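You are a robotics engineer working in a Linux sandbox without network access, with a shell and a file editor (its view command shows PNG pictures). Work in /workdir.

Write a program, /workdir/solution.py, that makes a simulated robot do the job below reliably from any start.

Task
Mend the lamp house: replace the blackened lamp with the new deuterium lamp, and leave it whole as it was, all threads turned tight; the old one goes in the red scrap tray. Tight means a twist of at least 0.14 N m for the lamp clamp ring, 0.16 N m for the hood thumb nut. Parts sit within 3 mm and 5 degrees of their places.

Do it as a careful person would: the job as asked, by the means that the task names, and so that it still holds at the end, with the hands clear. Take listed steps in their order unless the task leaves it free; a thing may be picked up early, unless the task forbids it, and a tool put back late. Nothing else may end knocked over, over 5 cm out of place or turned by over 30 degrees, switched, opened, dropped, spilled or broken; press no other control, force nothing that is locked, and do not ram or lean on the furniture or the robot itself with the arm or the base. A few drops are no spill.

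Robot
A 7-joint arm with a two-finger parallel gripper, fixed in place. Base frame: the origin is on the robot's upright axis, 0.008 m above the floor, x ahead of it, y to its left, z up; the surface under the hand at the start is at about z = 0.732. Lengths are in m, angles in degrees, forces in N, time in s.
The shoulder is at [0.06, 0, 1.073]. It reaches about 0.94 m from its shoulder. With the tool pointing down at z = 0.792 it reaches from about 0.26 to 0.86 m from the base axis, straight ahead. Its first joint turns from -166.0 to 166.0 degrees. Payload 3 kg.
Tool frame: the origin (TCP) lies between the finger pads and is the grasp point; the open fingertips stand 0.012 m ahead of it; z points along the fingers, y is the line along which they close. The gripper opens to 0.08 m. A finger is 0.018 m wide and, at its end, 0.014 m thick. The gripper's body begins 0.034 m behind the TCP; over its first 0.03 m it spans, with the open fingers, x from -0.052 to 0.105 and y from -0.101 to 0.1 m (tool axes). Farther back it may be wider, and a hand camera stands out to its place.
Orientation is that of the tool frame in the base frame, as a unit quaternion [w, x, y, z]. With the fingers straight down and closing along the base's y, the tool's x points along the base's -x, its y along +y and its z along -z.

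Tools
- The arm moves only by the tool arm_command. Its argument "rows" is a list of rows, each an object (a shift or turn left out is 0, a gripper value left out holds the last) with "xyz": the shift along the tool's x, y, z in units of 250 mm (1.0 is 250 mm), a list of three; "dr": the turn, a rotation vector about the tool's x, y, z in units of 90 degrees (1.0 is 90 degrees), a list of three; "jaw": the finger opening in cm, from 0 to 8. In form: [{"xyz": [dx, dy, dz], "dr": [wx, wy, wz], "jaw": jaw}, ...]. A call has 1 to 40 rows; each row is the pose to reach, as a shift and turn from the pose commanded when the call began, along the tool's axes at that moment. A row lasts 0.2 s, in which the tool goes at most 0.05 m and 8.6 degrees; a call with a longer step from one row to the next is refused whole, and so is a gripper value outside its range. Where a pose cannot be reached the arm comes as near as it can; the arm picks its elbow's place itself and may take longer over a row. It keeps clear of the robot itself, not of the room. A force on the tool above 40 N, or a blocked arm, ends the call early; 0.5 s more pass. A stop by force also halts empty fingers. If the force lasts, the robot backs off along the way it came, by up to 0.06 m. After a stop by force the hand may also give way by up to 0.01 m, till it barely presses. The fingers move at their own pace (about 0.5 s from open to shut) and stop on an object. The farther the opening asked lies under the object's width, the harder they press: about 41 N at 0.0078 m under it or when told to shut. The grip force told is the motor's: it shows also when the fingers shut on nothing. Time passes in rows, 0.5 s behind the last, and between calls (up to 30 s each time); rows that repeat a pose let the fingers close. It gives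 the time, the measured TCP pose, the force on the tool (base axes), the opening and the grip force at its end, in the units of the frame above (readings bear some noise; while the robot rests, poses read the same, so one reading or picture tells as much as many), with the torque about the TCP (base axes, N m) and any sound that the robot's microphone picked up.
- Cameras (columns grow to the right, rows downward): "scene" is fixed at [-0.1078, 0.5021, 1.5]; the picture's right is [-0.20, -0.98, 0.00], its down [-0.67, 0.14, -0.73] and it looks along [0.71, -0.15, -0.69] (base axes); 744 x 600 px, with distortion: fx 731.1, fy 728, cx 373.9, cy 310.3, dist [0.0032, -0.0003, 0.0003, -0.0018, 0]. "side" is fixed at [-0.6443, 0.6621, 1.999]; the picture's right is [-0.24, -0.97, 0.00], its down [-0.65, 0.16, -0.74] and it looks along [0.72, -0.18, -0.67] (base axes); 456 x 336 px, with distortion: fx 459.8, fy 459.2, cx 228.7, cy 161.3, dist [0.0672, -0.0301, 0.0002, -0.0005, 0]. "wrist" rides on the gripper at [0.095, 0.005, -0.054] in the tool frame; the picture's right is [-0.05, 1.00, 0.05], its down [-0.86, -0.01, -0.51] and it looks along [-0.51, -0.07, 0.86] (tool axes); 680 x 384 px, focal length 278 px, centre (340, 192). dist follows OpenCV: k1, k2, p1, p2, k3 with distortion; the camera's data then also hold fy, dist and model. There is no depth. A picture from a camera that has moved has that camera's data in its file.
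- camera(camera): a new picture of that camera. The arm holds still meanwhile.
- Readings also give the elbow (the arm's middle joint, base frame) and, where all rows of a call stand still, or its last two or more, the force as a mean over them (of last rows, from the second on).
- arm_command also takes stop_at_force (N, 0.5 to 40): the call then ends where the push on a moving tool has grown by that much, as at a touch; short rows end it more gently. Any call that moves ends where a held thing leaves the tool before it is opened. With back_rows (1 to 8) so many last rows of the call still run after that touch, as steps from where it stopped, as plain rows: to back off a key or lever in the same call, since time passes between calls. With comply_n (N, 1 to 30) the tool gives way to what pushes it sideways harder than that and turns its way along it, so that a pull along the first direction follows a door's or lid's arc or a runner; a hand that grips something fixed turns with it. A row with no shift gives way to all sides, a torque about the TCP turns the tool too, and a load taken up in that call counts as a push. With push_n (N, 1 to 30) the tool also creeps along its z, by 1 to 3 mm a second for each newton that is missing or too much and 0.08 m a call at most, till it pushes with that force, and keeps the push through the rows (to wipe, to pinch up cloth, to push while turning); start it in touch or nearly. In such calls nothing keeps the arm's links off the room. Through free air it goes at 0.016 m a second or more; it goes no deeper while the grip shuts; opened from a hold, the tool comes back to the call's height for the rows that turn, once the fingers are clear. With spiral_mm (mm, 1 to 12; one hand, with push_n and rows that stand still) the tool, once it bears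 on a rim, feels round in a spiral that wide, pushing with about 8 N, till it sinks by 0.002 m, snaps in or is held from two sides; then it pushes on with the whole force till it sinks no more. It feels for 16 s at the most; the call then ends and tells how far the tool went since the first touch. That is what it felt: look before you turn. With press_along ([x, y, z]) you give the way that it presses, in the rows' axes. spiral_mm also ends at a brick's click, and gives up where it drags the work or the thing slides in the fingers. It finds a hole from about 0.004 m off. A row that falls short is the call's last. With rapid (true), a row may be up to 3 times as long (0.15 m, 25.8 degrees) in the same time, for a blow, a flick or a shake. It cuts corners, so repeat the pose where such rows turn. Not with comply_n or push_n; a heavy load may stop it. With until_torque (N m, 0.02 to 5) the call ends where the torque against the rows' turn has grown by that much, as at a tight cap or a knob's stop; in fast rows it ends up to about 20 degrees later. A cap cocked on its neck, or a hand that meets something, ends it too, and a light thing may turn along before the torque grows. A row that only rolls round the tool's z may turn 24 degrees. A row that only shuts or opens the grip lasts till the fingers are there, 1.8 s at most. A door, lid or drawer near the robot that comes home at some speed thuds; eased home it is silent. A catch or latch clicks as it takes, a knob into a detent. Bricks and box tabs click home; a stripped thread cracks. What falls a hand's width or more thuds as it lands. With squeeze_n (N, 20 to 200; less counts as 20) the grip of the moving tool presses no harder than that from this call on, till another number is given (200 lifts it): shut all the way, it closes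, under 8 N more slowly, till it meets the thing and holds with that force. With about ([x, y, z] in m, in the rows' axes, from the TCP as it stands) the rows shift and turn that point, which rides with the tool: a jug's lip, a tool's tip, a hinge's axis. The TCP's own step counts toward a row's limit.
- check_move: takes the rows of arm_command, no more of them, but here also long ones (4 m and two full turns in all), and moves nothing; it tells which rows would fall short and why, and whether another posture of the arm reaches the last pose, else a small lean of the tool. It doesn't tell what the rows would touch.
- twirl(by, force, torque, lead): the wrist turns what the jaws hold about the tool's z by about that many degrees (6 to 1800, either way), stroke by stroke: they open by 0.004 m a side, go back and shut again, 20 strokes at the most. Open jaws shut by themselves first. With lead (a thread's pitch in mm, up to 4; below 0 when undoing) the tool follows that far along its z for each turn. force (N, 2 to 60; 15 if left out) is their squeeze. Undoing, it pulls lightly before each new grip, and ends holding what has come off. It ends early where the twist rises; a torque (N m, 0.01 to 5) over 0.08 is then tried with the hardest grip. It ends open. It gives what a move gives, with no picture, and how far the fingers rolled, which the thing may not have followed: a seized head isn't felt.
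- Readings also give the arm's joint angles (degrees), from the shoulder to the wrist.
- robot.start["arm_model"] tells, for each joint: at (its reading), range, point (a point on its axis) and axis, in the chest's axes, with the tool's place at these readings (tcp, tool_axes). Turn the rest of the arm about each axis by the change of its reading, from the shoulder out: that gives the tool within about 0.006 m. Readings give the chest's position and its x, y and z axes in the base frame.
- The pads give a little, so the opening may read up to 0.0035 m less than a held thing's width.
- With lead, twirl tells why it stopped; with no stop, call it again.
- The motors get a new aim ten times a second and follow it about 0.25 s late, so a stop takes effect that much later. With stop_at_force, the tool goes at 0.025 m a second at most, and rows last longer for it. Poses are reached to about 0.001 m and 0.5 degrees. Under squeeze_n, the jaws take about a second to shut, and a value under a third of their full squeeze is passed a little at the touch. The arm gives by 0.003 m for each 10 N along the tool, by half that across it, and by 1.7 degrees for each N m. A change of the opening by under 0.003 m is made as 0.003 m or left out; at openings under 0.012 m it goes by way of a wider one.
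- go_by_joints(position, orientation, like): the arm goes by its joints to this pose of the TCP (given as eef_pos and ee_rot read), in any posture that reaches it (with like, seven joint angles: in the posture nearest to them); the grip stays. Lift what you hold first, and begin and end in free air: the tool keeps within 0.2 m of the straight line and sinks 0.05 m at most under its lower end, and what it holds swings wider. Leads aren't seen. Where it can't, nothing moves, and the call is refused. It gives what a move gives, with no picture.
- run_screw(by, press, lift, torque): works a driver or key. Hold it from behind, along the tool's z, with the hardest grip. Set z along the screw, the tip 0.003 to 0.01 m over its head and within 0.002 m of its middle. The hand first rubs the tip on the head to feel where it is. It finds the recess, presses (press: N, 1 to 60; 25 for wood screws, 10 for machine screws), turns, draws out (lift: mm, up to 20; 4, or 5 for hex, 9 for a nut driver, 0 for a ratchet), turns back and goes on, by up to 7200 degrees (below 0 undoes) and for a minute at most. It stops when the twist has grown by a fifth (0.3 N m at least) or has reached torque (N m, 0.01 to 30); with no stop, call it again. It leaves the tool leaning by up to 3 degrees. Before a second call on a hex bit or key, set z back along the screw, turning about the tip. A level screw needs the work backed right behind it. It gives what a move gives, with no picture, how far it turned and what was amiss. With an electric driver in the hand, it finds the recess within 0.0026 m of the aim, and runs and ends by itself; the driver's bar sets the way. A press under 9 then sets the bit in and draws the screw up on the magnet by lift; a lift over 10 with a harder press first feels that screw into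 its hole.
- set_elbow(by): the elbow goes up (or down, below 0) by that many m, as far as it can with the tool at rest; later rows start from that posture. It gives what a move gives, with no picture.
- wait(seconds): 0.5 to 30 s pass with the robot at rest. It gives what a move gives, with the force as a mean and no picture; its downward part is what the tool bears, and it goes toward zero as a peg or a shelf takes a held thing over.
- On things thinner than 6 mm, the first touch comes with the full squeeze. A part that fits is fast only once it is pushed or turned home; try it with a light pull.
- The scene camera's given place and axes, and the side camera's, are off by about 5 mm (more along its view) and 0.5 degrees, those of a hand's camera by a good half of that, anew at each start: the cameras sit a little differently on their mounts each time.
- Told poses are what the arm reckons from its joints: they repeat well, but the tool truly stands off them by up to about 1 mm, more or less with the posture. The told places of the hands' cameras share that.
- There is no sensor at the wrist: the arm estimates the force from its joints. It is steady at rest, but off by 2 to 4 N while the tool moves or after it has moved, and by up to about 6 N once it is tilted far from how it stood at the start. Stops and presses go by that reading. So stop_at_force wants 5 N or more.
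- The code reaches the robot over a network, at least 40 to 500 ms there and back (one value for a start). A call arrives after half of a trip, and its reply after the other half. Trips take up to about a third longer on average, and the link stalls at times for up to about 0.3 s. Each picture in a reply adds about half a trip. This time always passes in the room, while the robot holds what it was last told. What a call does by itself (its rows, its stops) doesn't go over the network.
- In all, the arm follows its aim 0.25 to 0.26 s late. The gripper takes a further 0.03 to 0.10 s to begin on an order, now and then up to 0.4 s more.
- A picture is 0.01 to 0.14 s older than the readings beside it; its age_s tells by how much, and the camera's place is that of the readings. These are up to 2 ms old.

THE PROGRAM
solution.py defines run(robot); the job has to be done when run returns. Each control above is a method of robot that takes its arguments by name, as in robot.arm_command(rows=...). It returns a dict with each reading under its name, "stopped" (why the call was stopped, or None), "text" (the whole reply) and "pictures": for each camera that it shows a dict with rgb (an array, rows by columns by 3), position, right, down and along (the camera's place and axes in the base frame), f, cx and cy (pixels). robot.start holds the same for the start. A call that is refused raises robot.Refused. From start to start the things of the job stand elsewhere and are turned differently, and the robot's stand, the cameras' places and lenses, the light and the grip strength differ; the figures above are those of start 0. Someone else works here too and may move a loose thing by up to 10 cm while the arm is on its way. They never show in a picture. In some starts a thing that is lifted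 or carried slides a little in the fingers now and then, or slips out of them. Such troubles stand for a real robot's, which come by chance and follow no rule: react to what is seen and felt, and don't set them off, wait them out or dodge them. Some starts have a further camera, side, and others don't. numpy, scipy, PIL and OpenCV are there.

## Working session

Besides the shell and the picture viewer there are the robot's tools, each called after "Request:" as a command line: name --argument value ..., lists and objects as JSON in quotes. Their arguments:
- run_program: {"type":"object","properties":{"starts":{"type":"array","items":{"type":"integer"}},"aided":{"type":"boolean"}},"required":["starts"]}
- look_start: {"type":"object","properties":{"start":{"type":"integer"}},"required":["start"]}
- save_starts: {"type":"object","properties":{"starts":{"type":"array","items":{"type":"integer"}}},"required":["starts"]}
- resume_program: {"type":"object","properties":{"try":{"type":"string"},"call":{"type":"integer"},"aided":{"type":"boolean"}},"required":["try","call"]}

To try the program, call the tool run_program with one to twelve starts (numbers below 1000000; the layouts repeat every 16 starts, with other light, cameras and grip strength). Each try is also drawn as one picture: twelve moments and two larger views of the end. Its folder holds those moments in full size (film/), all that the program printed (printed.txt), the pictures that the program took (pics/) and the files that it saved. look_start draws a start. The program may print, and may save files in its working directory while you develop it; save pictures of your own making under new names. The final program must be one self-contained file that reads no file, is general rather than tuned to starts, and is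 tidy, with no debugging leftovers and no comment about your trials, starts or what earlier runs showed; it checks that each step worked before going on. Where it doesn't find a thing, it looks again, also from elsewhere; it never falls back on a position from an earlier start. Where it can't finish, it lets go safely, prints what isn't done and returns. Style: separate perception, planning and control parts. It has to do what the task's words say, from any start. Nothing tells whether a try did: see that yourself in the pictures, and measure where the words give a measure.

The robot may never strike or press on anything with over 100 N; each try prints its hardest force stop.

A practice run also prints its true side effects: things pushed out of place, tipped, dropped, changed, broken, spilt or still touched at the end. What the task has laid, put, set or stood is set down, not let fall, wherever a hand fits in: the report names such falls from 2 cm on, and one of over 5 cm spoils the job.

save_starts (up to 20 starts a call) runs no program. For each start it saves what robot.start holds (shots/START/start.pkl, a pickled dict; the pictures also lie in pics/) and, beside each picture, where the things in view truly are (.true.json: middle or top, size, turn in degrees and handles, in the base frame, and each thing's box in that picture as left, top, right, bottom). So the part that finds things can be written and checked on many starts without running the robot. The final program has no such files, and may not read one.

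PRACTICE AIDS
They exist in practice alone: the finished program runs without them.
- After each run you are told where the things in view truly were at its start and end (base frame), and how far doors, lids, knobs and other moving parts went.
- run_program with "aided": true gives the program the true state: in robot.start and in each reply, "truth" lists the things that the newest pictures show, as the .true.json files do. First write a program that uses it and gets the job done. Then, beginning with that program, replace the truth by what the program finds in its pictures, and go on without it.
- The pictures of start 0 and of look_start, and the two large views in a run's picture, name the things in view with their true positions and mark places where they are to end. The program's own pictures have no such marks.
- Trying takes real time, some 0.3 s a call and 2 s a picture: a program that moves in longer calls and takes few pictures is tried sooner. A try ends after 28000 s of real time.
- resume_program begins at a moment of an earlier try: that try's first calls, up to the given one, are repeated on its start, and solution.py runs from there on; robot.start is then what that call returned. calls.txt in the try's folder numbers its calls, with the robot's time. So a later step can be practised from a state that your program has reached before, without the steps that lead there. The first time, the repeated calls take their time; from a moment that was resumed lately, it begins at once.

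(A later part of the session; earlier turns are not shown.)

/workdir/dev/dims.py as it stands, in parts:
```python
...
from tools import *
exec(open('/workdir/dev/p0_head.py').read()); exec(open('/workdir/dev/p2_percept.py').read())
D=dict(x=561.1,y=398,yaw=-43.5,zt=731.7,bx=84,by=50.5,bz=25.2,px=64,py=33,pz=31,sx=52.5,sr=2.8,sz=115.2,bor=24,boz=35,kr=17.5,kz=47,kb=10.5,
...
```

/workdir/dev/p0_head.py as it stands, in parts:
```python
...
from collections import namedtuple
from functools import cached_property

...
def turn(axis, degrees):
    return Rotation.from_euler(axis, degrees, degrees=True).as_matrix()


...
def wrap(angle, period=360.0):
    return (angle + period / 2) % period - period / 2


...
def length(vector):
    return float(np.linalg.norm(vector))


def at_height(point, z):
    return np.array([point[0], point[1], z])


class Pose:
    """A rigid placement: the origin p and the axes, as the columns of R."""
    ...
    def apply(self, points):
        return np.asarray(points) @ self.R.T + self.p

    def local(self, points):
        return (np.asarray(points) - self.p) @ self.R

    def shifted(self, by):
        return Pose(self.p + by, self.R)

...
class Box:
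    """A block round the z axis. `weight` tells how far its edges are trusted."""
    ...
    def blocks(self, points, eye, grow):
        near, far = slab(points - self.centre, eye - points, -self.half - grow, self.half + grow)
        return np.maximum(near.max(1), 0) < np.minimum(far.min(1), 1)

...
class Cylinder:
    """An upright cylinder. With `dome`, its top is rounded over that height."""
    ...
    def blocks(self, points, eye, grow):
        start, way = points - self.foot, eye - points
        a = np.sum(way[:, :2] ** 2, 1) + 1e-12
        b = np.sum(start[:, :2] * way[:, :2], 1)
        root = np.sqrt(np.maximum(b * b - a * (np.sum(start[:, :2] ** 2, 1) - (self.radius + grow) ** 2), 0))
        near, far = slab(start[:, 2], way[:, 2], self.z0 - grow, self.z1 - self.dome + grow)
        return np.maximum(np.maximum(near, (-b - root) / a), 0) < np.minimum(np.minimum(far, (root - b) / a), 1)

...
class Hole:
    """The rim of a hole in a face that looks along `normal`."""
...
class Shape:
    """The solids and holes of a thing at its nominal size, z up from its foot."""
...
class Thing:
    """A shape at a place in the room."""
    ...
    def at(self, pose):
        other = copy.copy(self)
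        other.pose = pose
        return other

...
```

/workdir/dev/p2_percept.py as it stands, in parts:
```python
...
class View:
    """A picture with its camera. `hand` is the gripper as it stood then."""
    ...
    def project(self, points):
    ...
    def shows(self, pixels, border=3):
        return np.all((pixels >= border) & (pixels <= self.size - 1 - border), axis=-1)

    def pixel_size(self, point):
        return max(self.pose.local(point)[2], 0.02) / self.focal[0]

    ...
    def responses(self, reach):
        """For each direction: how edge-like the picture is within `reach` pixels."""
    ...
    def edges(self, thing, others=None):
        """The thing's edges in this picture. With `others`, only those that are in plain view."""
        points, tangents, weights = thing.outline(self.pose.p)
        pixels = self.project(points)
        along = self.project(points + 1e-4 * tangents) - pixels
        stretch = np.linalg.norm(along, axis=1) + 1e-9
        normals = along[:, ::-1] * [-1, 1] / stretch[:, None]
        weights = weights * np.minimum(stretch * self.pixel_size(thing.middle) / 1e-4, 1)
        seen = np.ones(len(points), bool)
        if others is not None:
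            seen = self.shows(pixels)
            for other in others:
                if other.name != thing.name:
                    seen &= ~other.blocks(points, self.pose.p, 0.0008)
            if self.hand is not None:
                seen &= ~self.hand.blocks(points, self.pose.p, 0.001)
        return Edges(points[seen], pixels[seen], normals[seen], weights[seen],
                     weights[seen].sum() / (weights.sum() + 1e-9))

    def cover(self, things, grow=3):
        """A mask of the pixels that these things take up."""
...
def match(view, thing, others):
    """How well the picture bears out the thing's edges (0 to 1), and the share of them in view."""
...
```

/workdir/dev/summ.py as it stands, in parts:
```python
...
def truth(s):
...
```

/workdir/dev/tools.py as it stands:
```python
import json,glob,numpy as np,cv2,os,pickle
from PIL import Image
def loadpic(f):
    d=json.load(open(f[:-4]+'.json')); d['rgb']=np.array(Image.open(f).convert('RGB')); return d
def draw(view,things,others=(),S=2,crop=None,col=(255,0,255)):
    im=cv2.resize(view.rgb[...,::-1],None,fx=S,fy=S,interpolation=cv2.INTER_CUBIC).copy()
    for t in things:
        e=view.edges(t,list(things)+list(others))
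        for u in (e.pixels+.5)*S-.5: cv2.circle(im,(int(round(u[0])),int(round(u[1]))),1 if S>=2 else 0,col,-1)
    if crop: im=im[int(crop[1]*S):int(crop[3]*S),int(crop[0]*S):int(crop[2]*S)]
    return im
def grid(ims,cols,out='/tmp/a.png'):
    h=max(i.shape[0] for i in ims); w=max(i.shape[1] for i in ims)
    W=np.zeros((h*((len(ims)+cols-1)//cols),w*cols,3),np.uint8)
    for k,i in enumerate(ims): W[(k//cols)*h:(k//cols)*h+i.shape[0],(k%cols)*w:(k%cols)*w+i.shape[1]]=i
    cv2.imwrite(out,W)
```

View /tmp/a.png

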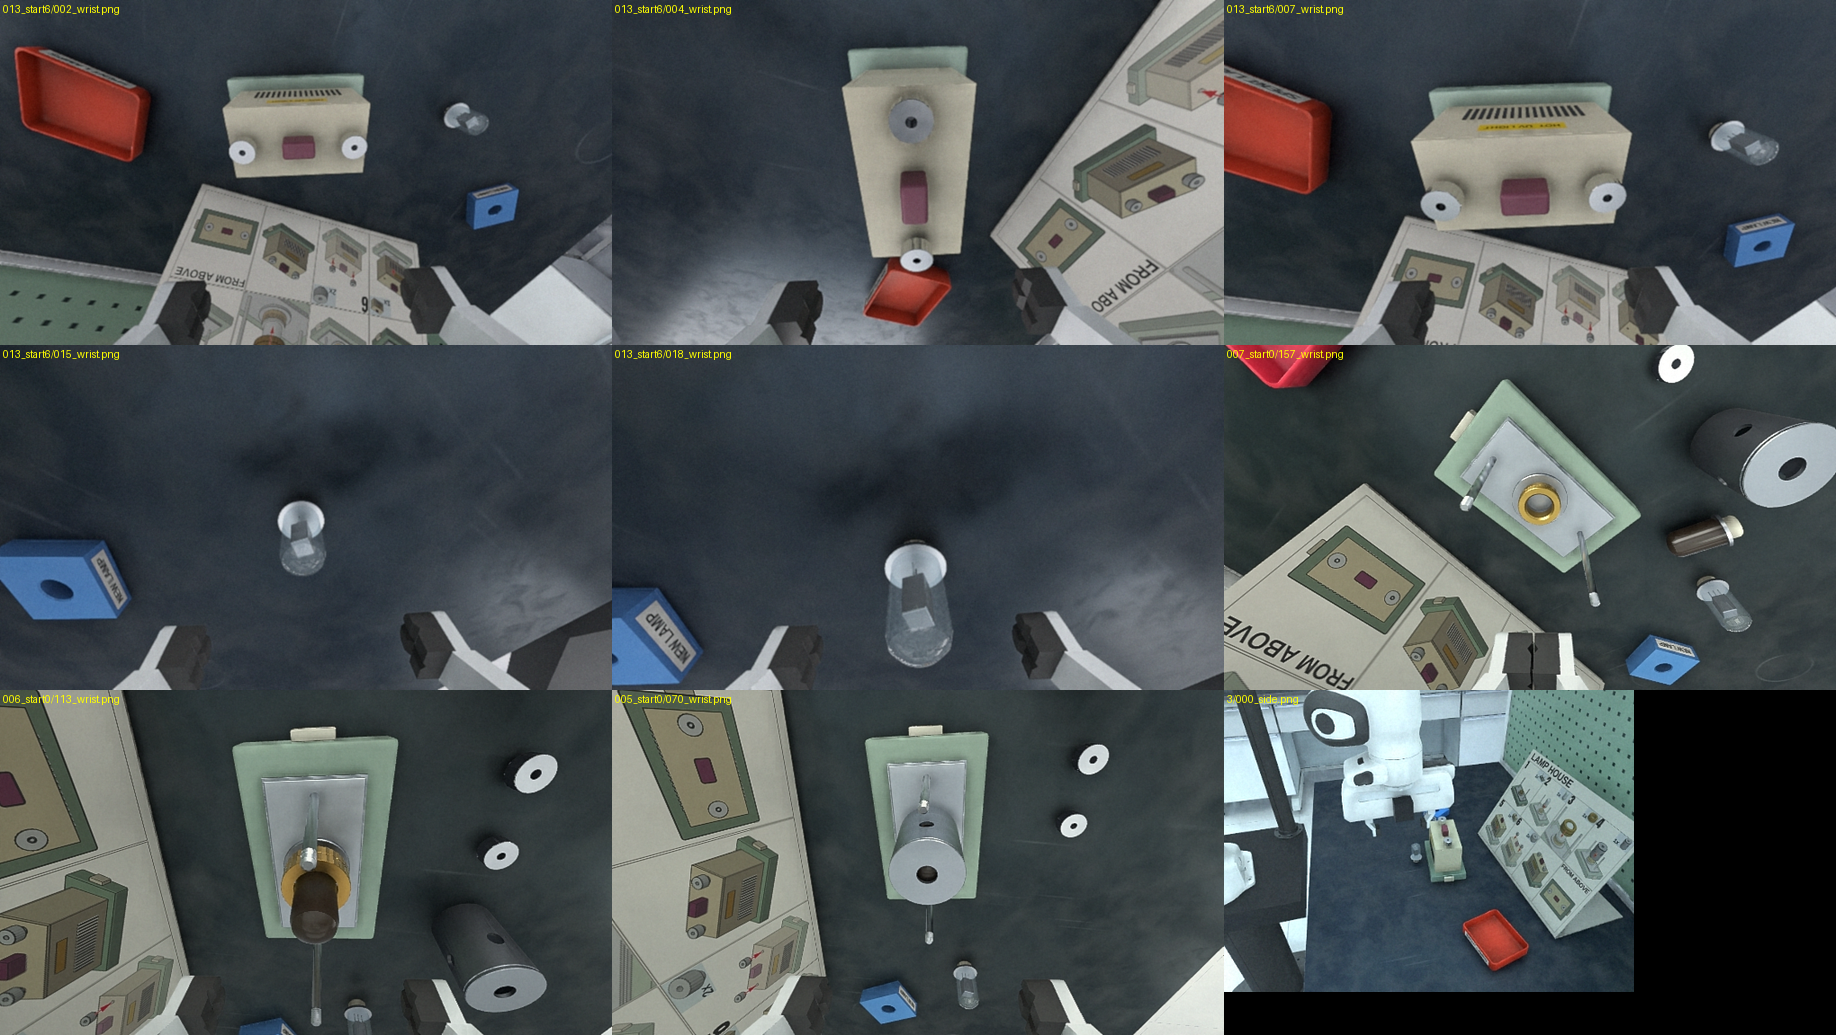

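```bash
cd /workdir && cat > dev/p1_shapes.py <<'E'
# =============================================================================
# The things and the hand, at their nominal sizes
# =============================================================================

STUD_X, STUD_TOP = 0.0523, 0.115
HOOD_TOP = 0.0848

BASE = Shape([Box(0.0831, 0.050, 0, 0.0248, weight=0.4), Box(0.0624, 0.0315, 0.0248, 0.0309),
              Cylinder(0.0238, 0.0309, 0.0359), Cylinder(0.0176, 0.0359, 0.0465),
              *[Cylinder(0.0028, 0.0309, STUD_TOP, x=x) for x in (-STUD_X, STUD_X)]],
             [Hole(0.0124, (0, 0, 0.0465))])
HOOD = Shape([Box(0.0679, 0.0368, 0, HOOD_TOP), Box(0.0148, 0.0083, HOOD_TOP, 0.105, weight=0.5)],
             [Hole(0.0039, (x, 0, HOOD_TOP)) for x in (-STUD_X, STUD_X)])
NUT = Shape([Cylinder(0.0117, 0, 0.0166)], [Hole(0.003, (0, 0, 0.0166))], spacing=0.0015)
SHIELD = Shape([Cylinder(0.0275, 0, 0.0703)],
               [Hole(0.0075, (0, 0, 0.0703)),
                *[Hole(0.0056, turn("z", a) @ (0.0272, 0, 0.0433), turn("z", a)[:, 0], weight=0.5)
                  for a in (0, 90, 180, 270)]])
RING = Shape([Cylinder(0.0224, 0, 0.0185)], [Hole(0.0144, (0, 0, 0.0185))], spacing=0.002)
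NEW_LAMP, OLD_LAMP = (Shape([Cylinder(0.0095, 0, 0.012), Cylinder(0.0169, 0.012, 0.015),
                             Cylinder(0.0135, 0.015, 0.0634, dome=0.009, opaque=dark)], spacing=0.002)
                      for dark in (False, True))
CLOSED_HOUSE = Shape([Box(0.0831, 0.050, 0, 0.0248), Box(0.0679, 0.0368, 0.0248, 0.1096),
                      Box(0.0148, 0.0083, 0.1096, 0.130),
                      *[Cylinder(0.0117, 0.1096, 0.127, x=x) for x in (-STUD_X, STUD_X)]])

MOUNT_ERROR = np.array([0.003, 0.003, 0.003, 0.3, 0.3, 0.3])
SHOULDER = np.array([0.06, 0.0, 1.073])


@lru_cache(maxsize=None)
def hand_shape(gap_mm):
    """The gripper with its camera and the wrist behind it, in the tool frame."""
    inner = gap_mm / 2000
    fingers = [Box(half_x, thick / 2, z0, z1, y=side * (inner + thick / 2)) for side in (-1, 1)
               for half_x, thick, z0, z1 in ((0.009, 0.015, -0.008, 0.012), (0.011, 0.028, -0.034, -0.008))]
    return Shape([*fingers, Box(0.019, 0.101, -0.055, -0.034), Box(0.032, 0.104, -0.105, -0.055),
                  Box(0.013, 0.018, -0.09, -0.045, x=-0.04), Box(0.021, 0.03, -0.085, -0.04, x=0.089),
                  Box(0.04, 0.015, -0.13, -0.07, x=0.06), Cylinder(0.05, -0.30, -0.105)], grain=0.008)


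def hand_at(tool, gap):
    return Thing("hand", hand_shape(round(gap * 1000)), tool)


E
sed -i 's/from functools import cached_property/from functools import cached_property, lru_cache/' dev/p0_head.py
cat > dev/p3_search.py <<'E'
def lattice(half, step):
    """Level shifts on a square grid."""
    ticks = np.arange(-int(half / step), int(half / step) + 1) * step
    return np.array([(x, y, 0.0) for x in ticks for y in ticks])


def scan(view, thing, half, reach, hidden=None):
    """Slide the thing over a level square: its best score there, and the thing at that place."""
    edges = view.edges(thing)
    some = np.linspace(0, len(edges.points) - 1, min(len(edges.points), 90)).astype(int)
    normals, weights = edges.normals[some], edges.weights[some]
    bins = np.round(np.arctan2(normals[:, 1], normals[:, 0]) / np.pi * View.BINS).astype(int) % View.BINS
    shifts = lattice(half, max(1.5 * reach * view.pixel_size(thing.middle), half / 16))
    pixels = np.round(view.project(edges.points[some] + shifts[:, None])).astype(int)
    x, y = np.moveaxis(np.clip(pixels, 0, view.size - 1), -1, 0)
    weights = weights * (view.shows(pixels) if hidden is None else view.shows(pixels) & ~hidden[y, x])
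    scores = np.sum(view.responses(reach)[bins, y, x] * weights, 1)
    scores /= np.maximum(weights.sum(1), 0.6 * edges.weights[some].sum())
    return scores.max(), thing.at(thing.pose.shifted(shifts[scores.argmax()]))


def search(view, guesses, places, half, reach, hidden=None, count=6):
    """The likeliest finds of the guessed postures in the squares round these places."""
    finds = []
    for place, guess in itertools.product(places, guesses):
        there = guess.at(guess.pose.shifted(at_height(place - guess.middle, 0)))
        if view.pose.local(there.middle)[2] > 0.05 and view.shows(view.project(there.middle), -20):
            finds.append(scan(view, there, half, reach, hidden))
    best = []
    for _, thing in sorted(finds, key=lambda find: -find[0]):
        if sum(length(thing.middle - other.middle) < 0.03 for other in best) < 2:
            best.append(thing)
        if len(best) == count:
            break
    return best


E
cat > dev/lib.py <<'E'
import sys,time; sys.path.insert(0,'/workdir/dev')
from tools import *; from summ import truth
for _f in sorted(glob.glob('/workdir/dev/p[0-9]_*.py')): exec(compile(open(_f).read(),_f,'exec'))
SHOTS=sorted(map(int,os.listdir('/workdir/shots')))
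def start(s): return pickle.load(open(f'/workdir/shots/{s}/start.pkl','rb'))
def f(v,n=1): return '['+' '.join(f'{a:.{n}f}' for a in v)+']'
E
cat > /tmp/t1.py <<'E'
exec(open('/workdir/dev/lib.py').read())
for s in SHOTS:
    d=start(s); v=View(d['pictures']['scene']); h=truth(s)['lamp hood'][0]; t0=time.time()
    places=[p for p in SHOULDER+lattice(0.9,0.15) if 0.3<length((p-SHOULDER)[:2])<0.95]
    c=search(v,[Thing('house',CLOSED_HOUSE,Pose((0,0,.74),turn('z',a))) for a in range(0,180,12)],places,0.08,3,count=5); t1=time.time()
    sc=[]
    for t in c:
        fit([v],[t],[[.02,.02,.004,0,0,15]],reaches=(7,6,5,4,3,2),scale=.03); sc.append(match(v,t,())[0])
    b=c[int(np.argmax(sc))]; far=[x for x,t in zip(sc,c) if length(t.middle-b.middle)>.02]
    print(s,np.argmax(sc),f'{max(sc):.2f} {max(far+[0]):.2f}',f((b.pose.p-at_height(h['centre'],h['foot_top_z'][0]-.025))*1000),f'{wrap(b.pose.yaw-h["yaw"],180):.1f} {b.scale/(h["size"][0]/.136):.3f} t={t1-t0:.1f}+{time.time()-t1:.1f}')
E
python3 /tmp/t1.py
```

```text
0 0 0.83 0.46 [-7.1 12.6 8.0] 0.6 0.992 t=3.1+0.1
1 1 0.84 0.39 [10.1 5.6 0.5] -0.1 1.009 t=3.6+0.1
2 1 0.83 0.37 [0.9 -5.0 7.3] 0.2 0.988 t=3.0+0.1
3 1 0.85 0.48 [-7.9 -7.8 9.2] -0.7 0.984 t=2.8+0.1
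4 0 0.86 0.38 [4.3 -4.5 5.5] -0.4 0.985 t=2.8+0.1
5 1 0.83 0.44 [-12.0 -9.0 -6.2] -0.1 0.987 t=3.2+0.1
6 0 0.87 0.43 [-3.0 1.7 1.1] -0.4 1.005 t=3.0+0.1
7 0 0.84 0.38 [19.5 11.6 -4.2] 0.0 1.002 t=2.7+0.1
8 1 0.89 0.45 [-5.7 9.9 -2.4] -0.0 1.006 t=3.2+0.1
9 0 0.86 0.37 [-2.9 4.0 -9.5] -1.0 1.001 t=3.2+0.1
10 1 0.87 0.39 [-2.0 -14.7 3.9] 0.2 0.965 t=3.2+0.1
11 0 0.88 0.59 [-11.7 12.8 4.4] 0.2 0.979 t=4.0+0.1
12 1 0.87 0.50 [-10.7 -1.0 -3.7] 0.1 1.000 t=3.3+0.1
13 0 0.83 0.34 [-3.4 -13.8 8.5] -0.4 0.978 t=3.0+0.1
14 0 0.87 0.46 [-0.0 -6.3 9.0] 0.4 0.983 t=3.3+0.1
15 0 0.84 0.47 [-4.4 11.3 1.6] -0.3 1.003 t=2.8+0.1
16 0 0.82 0.37 [-8.7 -5.0 8.0] 0.1 0.994 t=3.0+0.1
17 1 0.83 0.38 [4.2 4.3 0.4] 0.6 1.008 t=3.0+0.1
18 0 0.81 0.35 [0.6 -14.2 7.4] 0.0 0.989 t=3.3+0.1
19 1 0.84 0.41 [-8.2 -4.9 8.7] 0.2 0.979 t=3.1+0.1
20 0 0.88 0.39 [11.4 2.0 5.4] -0.3 0.980 t=3.6+0.1
21 1 0.82 0.40 [13.1 -17.9 -5.4] 0.1 1.021 t=3.9+0.1
22 1 0.85 0.47 [-5.4 -2.9 0.8] -0.6 0.994 t=3.3+0.1
23 0 0.87 0.40 [4.7 2.5 -4.2] -0.6 1.011 t=3.2+0.1
24 0 0.87 0.46 [-6.0 -6.5 -2.4] -0.2 1.008 t=3.4+0.1
25 0 0.81 0.35 [-5.9 -3.4 -9.1] 0.1 1.008 t=3.1+0.1
26 1 0.87 0.42 [14.2 -7.2 4.4] -0.6 0.979 t=3.3+0.1
27 1 0.87 0.46 [-2.3 8.0 5.1] -0.5 1.000 t=3.4+0.1
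28 0 0.85 0.41 [-7.0 7.0 -4.1] 0.9 0.997 t=3.2+0.1
29 0 0.80 0.43 [-4.0 -11.0 8.8] 0.0 0.990 t=3.0+0.1
30 0 0.86 0.46 [-4.6 -6.5 9.2] 0.1 0.995 t=3.8+0.1
31 0 0.89 0.49 [-8.1 -8.5 1.2] -0.0 0.999 t=3.2+0.1
34 0 0.86 0.38 [-7.2 15.1 7.7] -0.2 1.005 t=3.3+0.1
50 0 0.88 0.40 [-1.5 5.9 7.2] 0.4 0.994 t=3.3+0.1
1002 1 0.87 0.65 [8.8 -5.0 4.6] -0.6 0.988 t=3.3+0.1
5007 1 0.85 0.48 [-4.5 -5.6 1.2] 0.0 0.994 t=2.7+0.1
```

```bash
cd /workdir && cat > /tmp/t2.py <<'E'
exec(open('/workdir/dev/lib.py').read())
ims=[]
for s in (0,6):
    a=sorted(glob.glob(f'runs/013_start{s}/pics/*wrist.png')); views=[View(loadpic(x)) for x in a[1:6]]
    h=truth(s)['lamp hood'][0]; tp=at_height(h['centre'],h['foot_top_z'][0]-.025); print(tp,h['yaw'],h['size'],[(n['centre'],n['foot_top_z'],n['size']) for n in truth(s)['hood thumb nut']])
    house=Thing('house',CLOSED_HOUSE,Pose(tp+[.015,-.012,.009],turn('z',h['yaw']+1)),1.0)
    sc,house=scan(views[0],house,.04,3); fit(views[:1],[house],[[.02,.02,.01,0,0,5]],reaches=(8,6,5,4,3,2),scale=.02); print(sc,f((house.pose.p-tp)*1e3),house.scale,match(views[0],house,()))
    house.shape=Shape(CLOSED_HOUSE.solids[:2])
    m=fit(views,[house],[[.01,.01,.01,0,0,3]],reaches=(16,14,12,10,8,6,4),scale=.02,mount=np.zeros(6)); print(f(m[:3]*1e3,2),f(m[3:],2),f((house.pose.p-tp)*1e3),house.scale)
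    base=Thing('base',BASE,house.pose,house.scale); hood=Thing('hood',HOOD,house.pose@Pose(UP*.0248*house.scale),house.scale)
    nuts=[Thing(f'nut{x}',NUT,house.pose@Pose(np.array([x,0,.1105])*house.scale),house.scale) for x in(-STUD_X,STUD_X)]
    T=[base,hood,*nuts]
    m=fit(views,T,[[.001,.001,.003,0,0,1]]*2+[[.001,.001,.003,0,0,0]]*2,reaches=(4,3,3,2,2),scale=.01,mount=m); print(f(m[:3]*1e3,2),f(m[3:],2),base.scale)
    for t in T: print('  ',t.name,f(Pose(tp,turn('z',base.pose.yaw)).local(t.pose.p)*1e3,2),round(t.pose.yaw,2),[round(match(v,t,T)[0],2) for v in views])
    for v in views:
        n=nuts[0].at(nuts[0].pose); fit([v],[n],[[.002,.002,0,0,0,0]],T,reaches=(3,2,2),scale=.05); print('     single',f((n.pose.p-nuts[0].pose.p)*1e3,2),round(n.scale,3))
    ims+=[draw(views[i],T,crop=(190,50,490,330),S=2) for i in (1,2,3)]
grid(ims,3)
E
python3 /tmp/t2.py
```

```text
[0.561 0.398 0.732] -44.0 [0.136, 0.074, 0.105] [([0.523, 0.434, 0.851], [0.843, 0.859], [0.024, 0.023, 0.017]), ([0.599, 0.362, 0.85], [0.842, 0.859], [0.024, 0.023, 0.017])]
0.9517156988845908 [3.6 1.7 4.9] 0.9945757611289623 (0.9233124316176367, np.float64(0.9999999999978403))
[0.97 -2.40 -3.24] [0.14 -0.00 0.04] [0.2 -0.1 4.2] 0.9996346762337778
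[0.91 -2.87 -2.97] [0.07 0.02 0.03] 1.000735223369594
   base [0.27 0.05 3.66] -43.7 [0.97, 0.96, 0.98, 0.97, 0.98]
   hood [0.20 0.10 28.38] -43.67 [0.95, 0.93, 0.94, 0.92, 0.96]
   nut-0.0523 [-52.28 0.09 115.15] -43.71 [0.9, 0.7, 0.78, 0.78, 0.86]
   nut0.0523 [52.76 0.13 114.57] -43.71 [0.89, 0.8, 0.8, 0.74, 0.85]
     single [-0.04 0.01 0.00] 0.998
     single [0.12 -0.06 0.00] 0.994
     single [-0.03 0.03 0.00] 1.002
     single [0.40 -0.28 0.00] 1.007
     single [-0.02 0.02 0.00] 1.006
[0.604 0.336 0.739] -36.0 [0.134, 0.073, 0.103] [([0.562, 0.367, 0.855], [0.847, 0.863], [0.024, 0.023, 0.016]), ([0.646, 0.306, 0.856], [0.848, 0.865], [0.024, 0.023, 0.016])]
0.9124071698892144 [1.7 -2.0 0.6] 0.9891326902464808 (0.8969359113946591, np.float64(0.9999999999978093))
[1.08 1.03 0.44] [0.08 0.17 0.07] [0.8 -0.2 0.2] 0.9910318757022754
[1.09 0.99 0.62] [0.08 0.16 0.06] 0.9903451645930254
   base [0.90 0.31 0.02] -35.98 [0.98, 0.98, 0.95, 0.95, 0.96]
   hood [0.71 0.29 24.68] -35.98 [0.9, 0.88, 0.88, 0.87, 0.95]
   nut-0.0523 [-51.17 0.29 108.69] -35.99 [0.97, 0.74, 0.86, 0.86, 0.92]
   nut0.0523 [52.41 0.25 110.44] -35.99 [0.87, 0.83, 0.76, 0.77, 0.83]
     single [0.06 -0.06 0.00] 0.99
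     single [0.20 -0.11 0.00] 0.985
     single [-0.29 0.09 0.00] 0.992
     single [0.14 -0.03 0.00] 0.995
     single [0.07 0.07 0.00] 0.991
```

View /tmp/a.png

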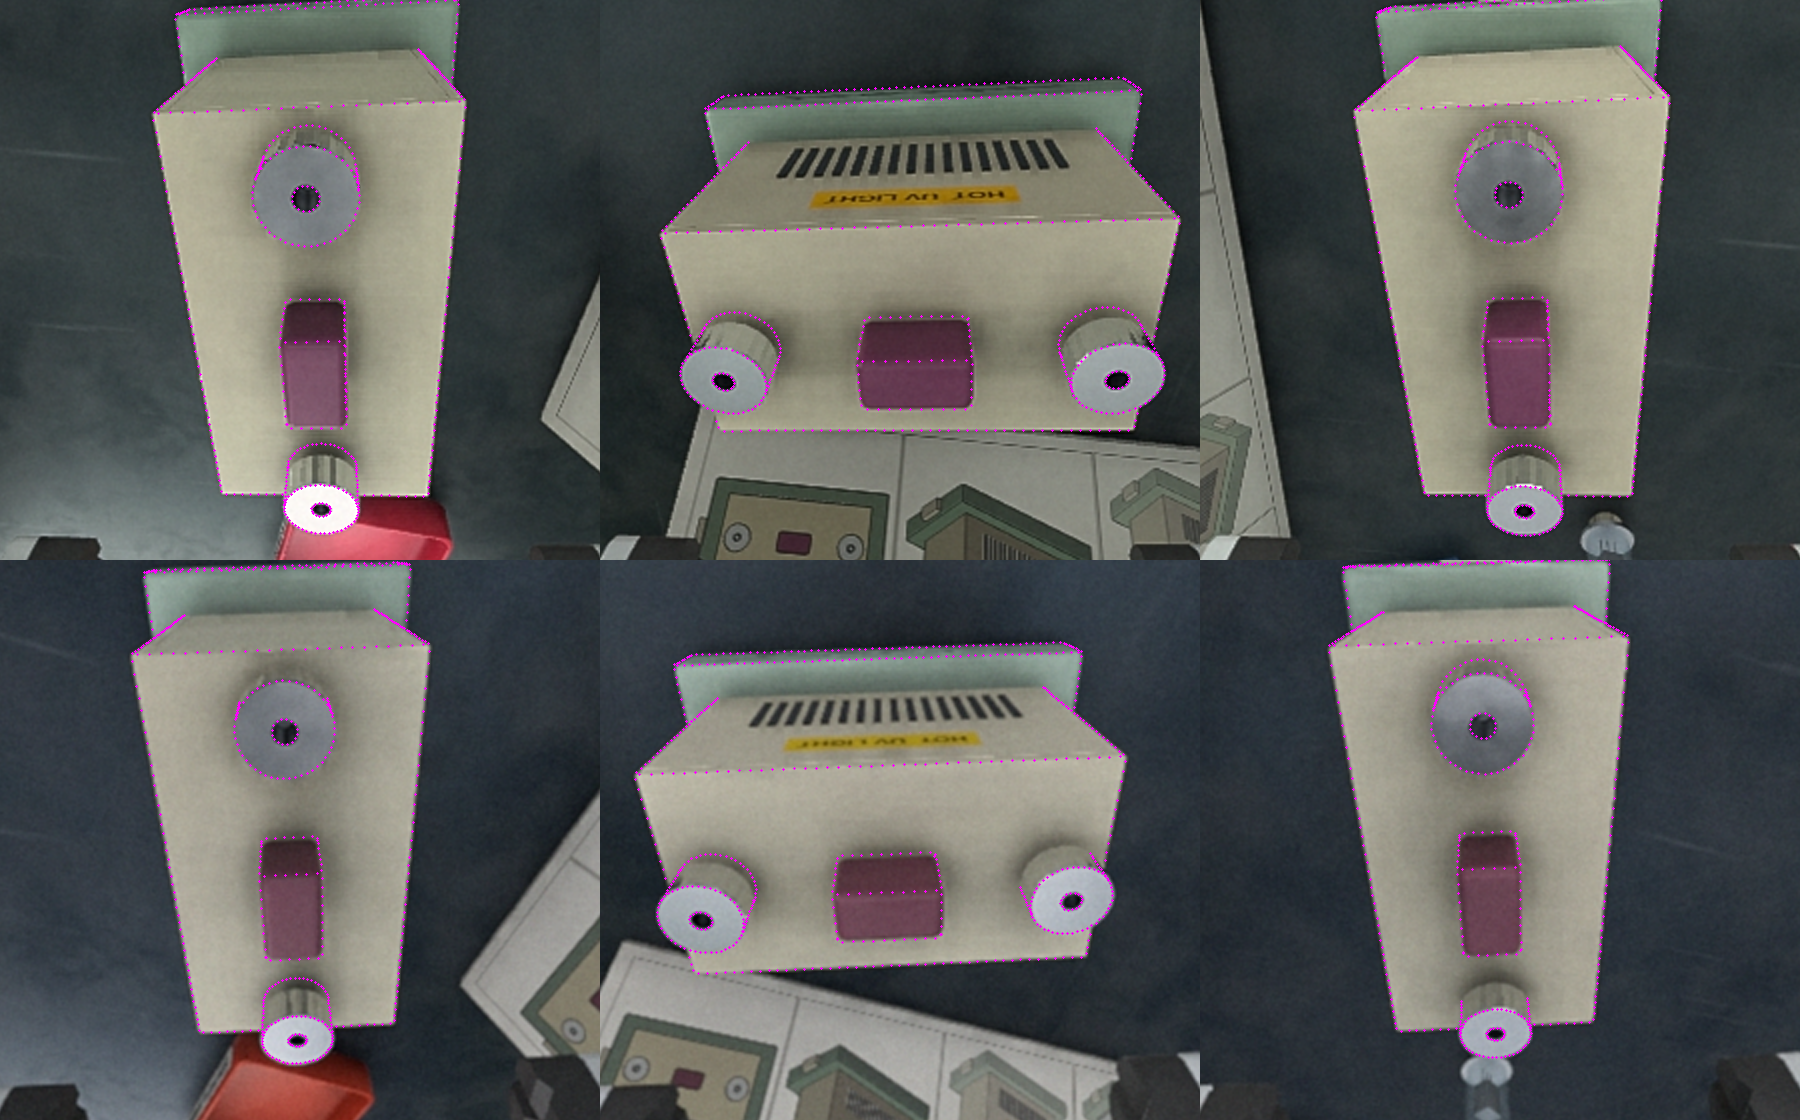

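```bash
cd /workdir && grep -h leaflet runs/013_start*/printed.txt | cut -c1-400; python3 - <<'E'
import re
p='/workdir/dev/p2_percept.py'; s=open(p).read()
s=s.replace("""            for other in others:
                if other.name != thing.name:
                    seen &= ~other.blocks(points, self.pose.p, 0.0008)
            if self.hand is not None:
                seen &= ~self.hand.blocks(points, self.pose.p, 0.001)
""","""            nearer = points + 0.015 * (self.pose.p - points)
            for other in others:
                if other.name != thing.name:
                    seen &= ~other.blocks(nearer, self.pose.p, 0.0008)
            if self.hand is not None:
                seen &= ~self.hand.blocks(points, self.pose.p, 0.001)
""")
open(p,'w').write(s)
p='/workdir/dev/p1_shapes.py'; s=open(p).read()
s=s.replace("0.0523, 0.115","0.0524, 0.115"); open(p,'w').write(s)
E
cat > /tmp/t3.py <<'E'
exec(open('/workdir/dev/lib.py').read())
for s in SHOTS:
    T=truth(s); h=T['lamp hood'][0]; H=Pose(at_height(h['centre'],h['foot_top_z'][0]-.025),turn('z',h['yaw']))
    if 'leaflet' in T:
        l=T['leaflet'][0]; print(s,f(H.local(l['centre']),3),l['size'],round(l['size'][2]/l['size'][0],3),round(l['size'][1]/l['size'][0],3),wrap(l['yaw']-h['yaw'],180),l.get('tilt'))
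E
python3 /tmp/t3.py; grep -h -A14 -i "truly" runs/013_start0/*.txt | head -40; ls runs/013_start0
```

```text
[{'name': 'leaflet', 'centre': [0.679, 0.636, 0.875], 'size': [0.454, 0.208, 0.287], 'yaw': -52.0, 'tilt': 0, 'foot_top_z': [0.732, 1.019]}]
[{'name': 'leaflet', 'centre': [0.765, 0.553, 0.868], 'size': [0.406, 0.186, 0.257], 'yaw': -59.0, 'tilt': 0, 'foot_top_z': [0.74, 0.996]}]
calls.txt
film
film.png
pics
printed.txt
solution.py
```

```bash
cd /workdir && cat > /tmp/t4.py <<'E'
exec(open('/workdir/dev/lib.py').read())
LEAFLET=Shape([Box(0.227,0.001,0,0.35)],spacing=0.008,grain=0.012)
ims=[]
for s in SHOTS:
    d=start(s); v=View(d['pictures']['scene']); h=truth(s)['lamp hood'][0]; t0=time.time()
    house=Thing('house',CLOSED_HOUSE,Pose(at_height(h['centre'],.74),turn('z',h['yaw'])))
    _,house=scan(v,house,.04,3); fit([v],[house],[[.02,.02,.004,0,0,15]],reaches=(7,6,5,4,3,2),scale=.03)
    hid=v.cover([house])
    finds=[scan(v,Thing('leaflet',LEAFLET,house.pose@Pose((-.04,.17,0),turn('z',a)@turn('x',-35)),k),.14,4,hid) for a in range(-40,41,5) for k in np.arange(.7,1.16,.05)]
    finds.sort(key=lambda x:-x[0]); c=[t for _,t in finds[:6]]; sc=[]
    for t in c:
        fit([v],[t],[[.02,.02,0,0,0,10]],[house],reaches=(10,8,6,4,3,2),scale=.05); sc.append(match(v,t,[house])[0])
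    b=c[int(np.argmax(sc))]
    print(s,np.argmax(sc),f(sc,2),f(house.pose.local(b.pose.p),3),f'{wrap(b.pose.yaw-h["yaw"],180):.1f} {b.scale:.3f} t={time.time()-t0:.1f}')
    im=draw(v,[b],[house],S=2); ims.append(cv2.resize(im,(310,250),interpolation=cv2.INTER_AREA))
    P=v.project(b.pose.apply(np.array([[-.227,0,0],[.227,0,0],[.227,0,.35],[-.227,0,.35]])*b.scale))*[310/v.size[0],250/v.size[1]]
    cv2.polylines(ims[-1],[P.astype(np.int32)],True,(0,0,255),1)
grid(ims,6)
E
python3 /tmp/t4.py
```

```text
0 1 [0.74 0.79 0.72 0.70 0.71 0.76] [-0.104 0.149 0.000] -9.2 0.948 t=1.9
1 2 [0.85 0.85 0.86 0.85 0.85 0.69] [-0.067 0.191 0.000] 5.3 0.662 t=1.7
2 3 [0.77 0.63 0.64 0.78 0.73 0.76] [-0.076 0.111 0.000] -7.7 0.838 t=1.7
3 0 [0.83 0.81 0.75 0.71 0.76 0.73] [0.084 0.173 0.000] 10.6 0.863 t=1.6
4 4 [0.78 0.69 0.72 0.78 0.79 0.73] [0.046 0.140 0.000] -13.2 0.797 t=1.6
5 0 [0.80 0.79 0.79 0.73 0.79 0.71] [-0.098 0.126 0.000] -10.3 0.838 t=1.1
6 1 [0.84 0.84 0.73 0.62 0.84 0.71] [-0.033 0.191 0.000] -23.2 0.841 t=1.6
7 3 [0.76 0.84 0.77 0.84 0.77 0.77] [0.094 0.148 0.000] 0.9 0.822 t=1.2
8 5 [0.80 0.87 0.81 0.77 0.87 0.87] [-0.077 0.165 0.000] 9.7 0.831 t=1.7
9 4 [0.80 0.71 0.68 0.76 0.84 0.79] [0.065 0.181 0.000] -16.5 0.898 t=1.6
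10 5 [0.94 0.85 0.94 0.83 0.83 0.94] [0.017 0.155 0.000] 28.6 0.859 t=1.8
11 1 [0.70 0.75 0.70 0.66 0.57 0.59] [-0.117 0.145 0.000] 0.0 0.782 t=1.8
12 0 [0.85 0.78 0.68 0.81 0.80 0.78] [-0.019 0.143 0.000] -7.4 0.827 t=1.7
13 1 [0.83 0.84 0.65 0.73 0.65 0.78] [0.047 0.096 0.000] -17.8 0.852 t=1.7
14 2 [0.83 0.78 0.83 0.83 0.77 0.77] [0.013 0.174 0.000] -3.4 0.794 t=1.8
15 0 [0.83 0.81 0.81 0.62 0.83 0.68] [-0.061 0.132 0.000] 7.2 0.869 t=1.2
16 1 [0.84 0.85 0.79 0.76 0.84 0.79] [-0.081 0.150 0.000] -7.9 0.919 t=1.8
17 4 [0.76 0.84 0.62 0.74 0.84 0.77] [-0.018 0.196 0.000] 5.7 0.803 t=1.9
18 4 [0.80 0.75 0.77 0.74 0.82 0.77] [-0.071 0.108 0.000] -7.9 0.828 t=1.8
19 2 [0.81 0.81 0.82 0.75 0.66 0.60] [0.048 0.164 0.000] 11.1 0.711 t=1.8
20 0 [0.77 0.71 0.73 0.68 0.63 0.62] [0.003 0.146 0.000] -11.5 0.901 t=1.8
21 3 [0.67 0.84 0.80 0.84 0.84 0.66] [-0.118 0.136 0.000] -9.9 0.863 t=1.9
22 0 [0.83 0.75 0.76 0.72 0.82 0.83] [-0.029 0.183 0.000] -25.3 0.853 t=1.8
23 2 [0.83 0.78 0.83 0.71 0.78 0.76] [0.078 0.147 0.000] 0.3 0.816 t=1.8
24 0 [0.85 0.85 0.77 0.76 0.78 0.64] [-0.072 0.165 0.000] 9.6 0.835 t=1.5
25 2 [0.77 0.68 0.78 0.77 0.78 0.77] [0.063 0.185 0.000] -15.4 0.897 t=1.4
26 1 [0.91 0.91 0.88 0.60 0.86 0.77] [0.022 0.153 0.000] 27.7 0.860 t=1.2
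27 1 [0.88 0.88 0.79 0.71 0.77 0.83] [-0.125 0.149 0.000] -0.3 0.805 t=1.6
28 4 [0.78 0.76 0.75 0.79 0.84 0.84] [-0.000 0.143 0.000] -6.5 0.841 t=1.1
29 1 [0.85 0.86 0.76 0.85 0.79 0.86] [0.054 0.108 0.000] -21.4 0.843 t=1.3
30 5 [0.75 0.75 0.79 0.67 0.81 0.84] [-0.002 0.179 0.000] -4.1 0.814 t=1.5
31 3 [0.72 0.81 0.77 0.81 0.81 0.70] [-0.075 0.128 0.000] 7.4 0.869 t=1.8
34 0 [0.78 0.69 0.74 0.75 0.75 0.75] [-0.081 0.102 0.000] -2.8 0.859 t=1.7
50 4 [0.81 0.72 0.74 0.74 0.81 0.77] [-0.110 0.115 0.000] -7.4 0.746 t=1.7
1002 0 [0.86 0.86 0.77 0.77 0.74 0.69] [0.016 0.160 0.000] 25.5 0.839 t=1.6
5007 0 [0.89 0.79 0.81 0.73 0.89 0.89] [-0.081 0.128 0.000] 7.5 0.875 t=1.6
```

View /tmp/a.png

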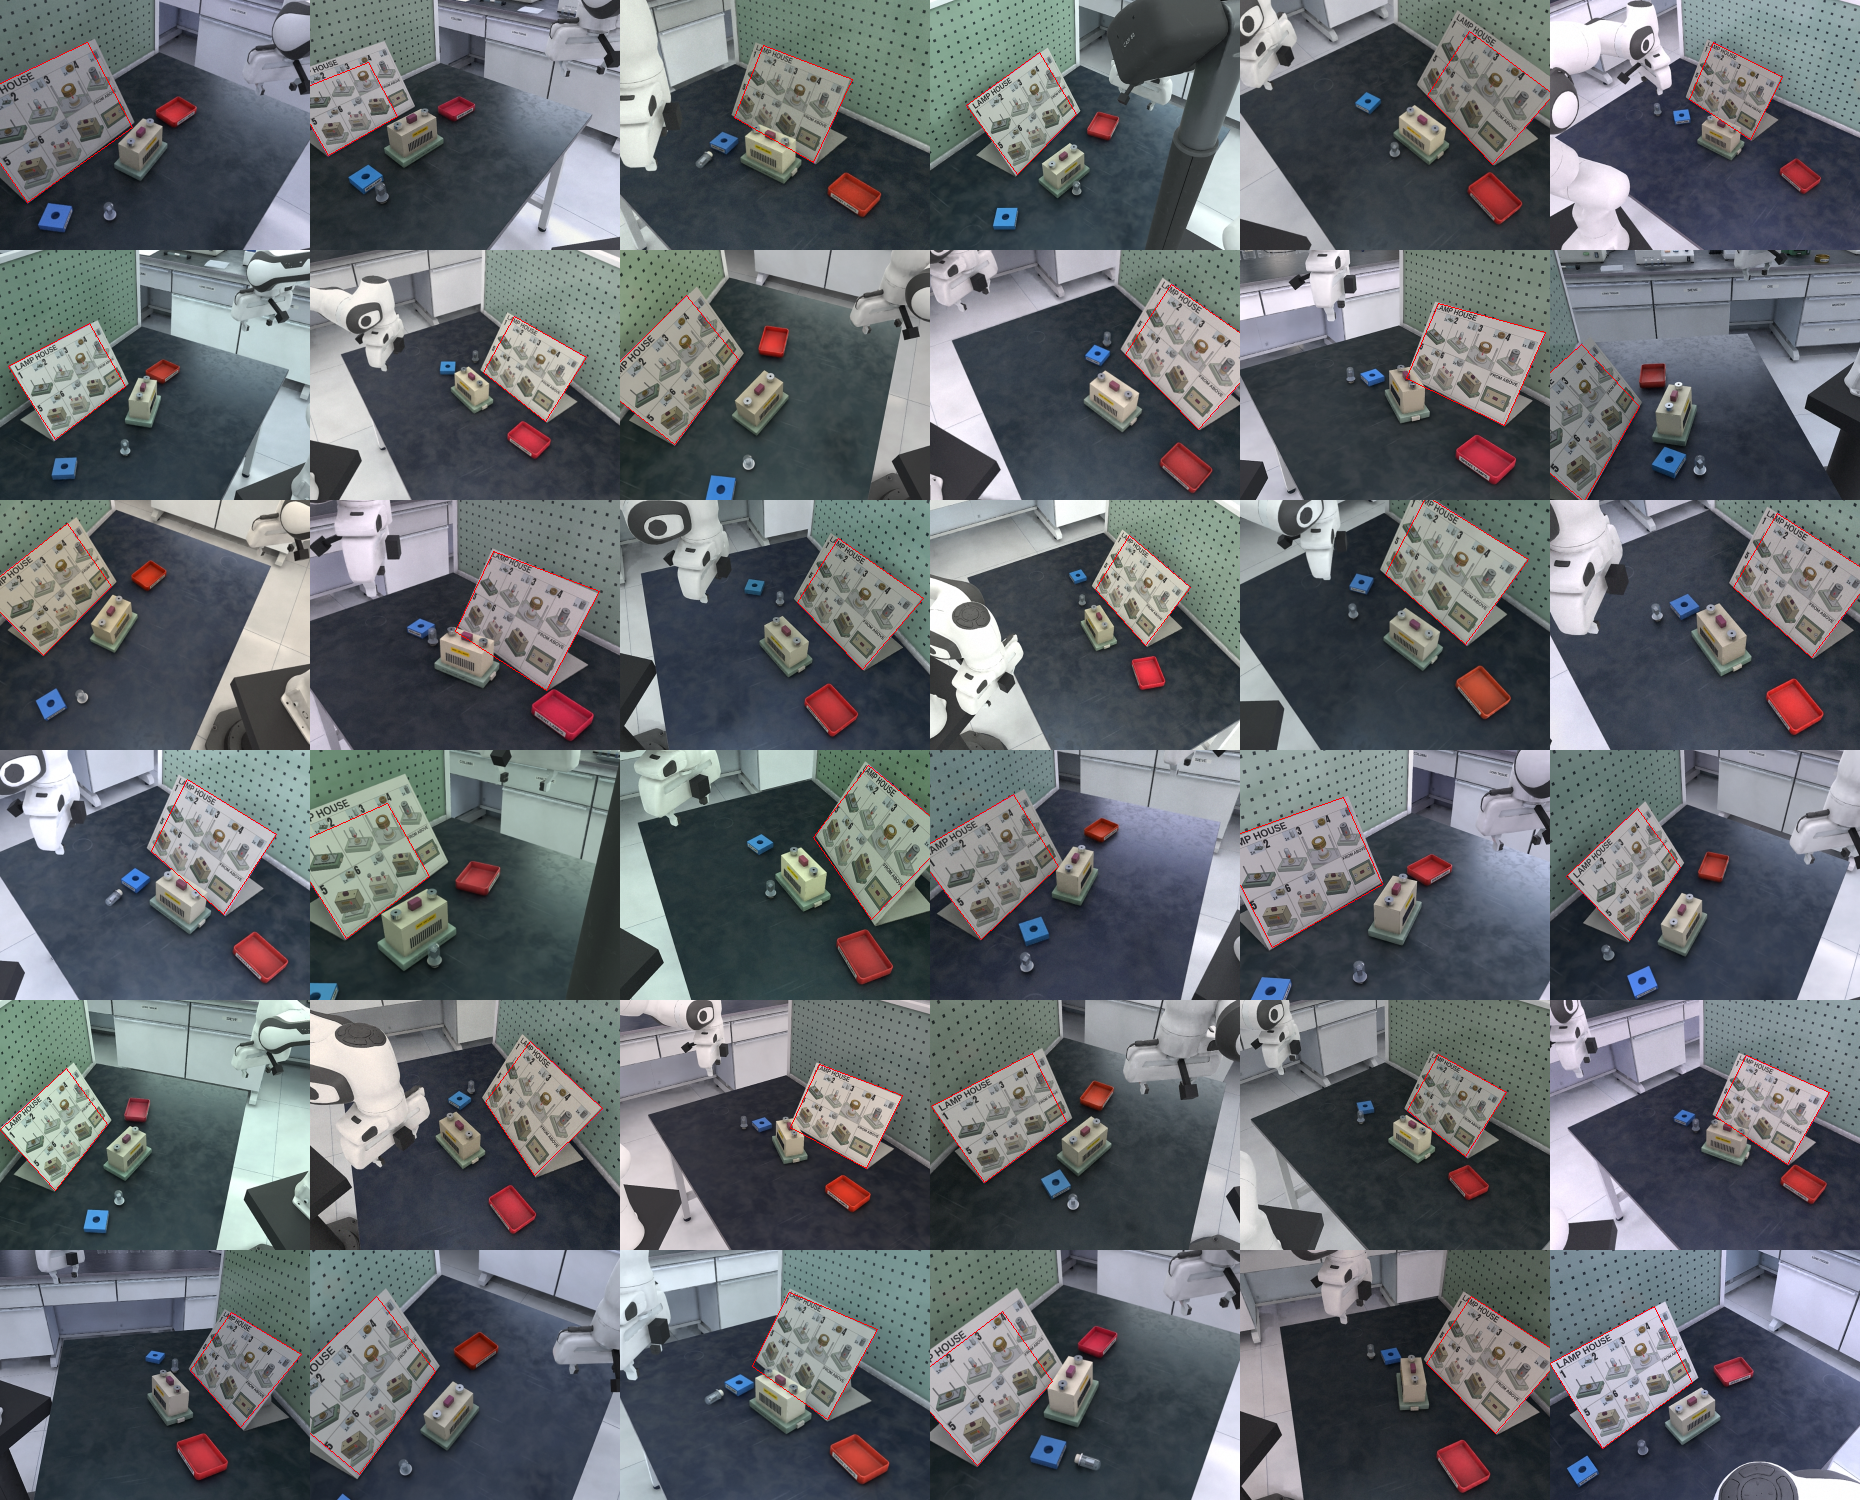

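```bash
cd /workdir && cat > /tmp/t4.py <<'E'
exec(open('/workdir/dev/lib.py').read())
H={}
for s in SHOTS:
    d=start(s); v=View(d['pictures']['scene']); h=truth(s)['lamp hood'][0]; t0=time.time()
    house=Thing('house',CLOSED_HOUSE,Pose(at_height(h['centre'],.74),turn('z',h['yaw'])))
    _,house=scan(v,house,.04,3); fit([v],[house],[[.02,.02,.004,0,0,15]],reaches=(7,6,5,4,3,2),scale=.03); v._responses={}; H[s]=v,house
def go(s,L,lean,free):
    v,house=H[s]; hid=v.cover([house])
    finds=[scan(v,Thing('leaflet',L,house.pose@Pose((-.0,.17,0),turn('z',a)@turn('x',-lean)),k),.14,4,hid) for a in range(-40,41,5) for k in np.arange(.8,1.11,.05)]
    finds.sort(key=lambda x:-x[0]); c=[t for _,t in finds[:6]]; sc=[]
    for t in c:
        fit([v],[t],[[.02,.02,0,free,0,10]],[house],reaches=(10,8,6,4,3,2),scale=.05,axes=turn('z',t.pose.yaw)); sc.append(match(v,t,[house])[0])
    return max(sc),c[int(np.argmax(sc))]
for sl in (.305,.315,.325,.335):
    L=Shape([Box(0.227,0.001,0,sl)],spacing=0.008,grain=0.012); lean=np.degrees(np.arccos(.285/sl))
    r=[go(s,L,lean,3) for s in (2,3,6,7,10,13,14,26)]
    print(sl,round(lean,1),f([x for x,_ in r],2),f([t.pose.tilt for _,t in r]),f([t.scale for _,t in r],2))
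E
python3 /tmp/t4.py
```

```text
0.305 20.9 [0.88 0.92 0.91 0.89 0.96 0.90 0.91 0.93] [29.7 26.8 25.4 26.0 31.5 31.5 26.9 31.5] [0.90 0.91 0.88 0.87 0.86 0.85 0.83 0.87]
0.315 25.2 [0.93 0.92 0.93 0.85 0.92 0.97 0.93 0.96] [29.8 32.1 27.8 29.5 27.3 29.8 30.0 28.1] [0.90 0.96 0.92 0.92 0.91 0.91 0.87 0.92]
0.325 28.7 [0.97 0.99 0.99 0.99 0.99 0.98 0.98 0.99] [30.3 30.2 29.7 29.9 28.6 30.3 30.4 30.0] [0.90 0.94 0.91 0.89 0.90 0.89 0.86 0.91]
0.335 31.7 [0.91 0.98 0.98 0.98 0.99 0.96 0.97 0.99] [29.9 28.0 27.2 27.8 31.2 31.0 28.0 32.2] [0.89 0.93 0.89 0.88 0.89 0.88 0.85 0.89]
```

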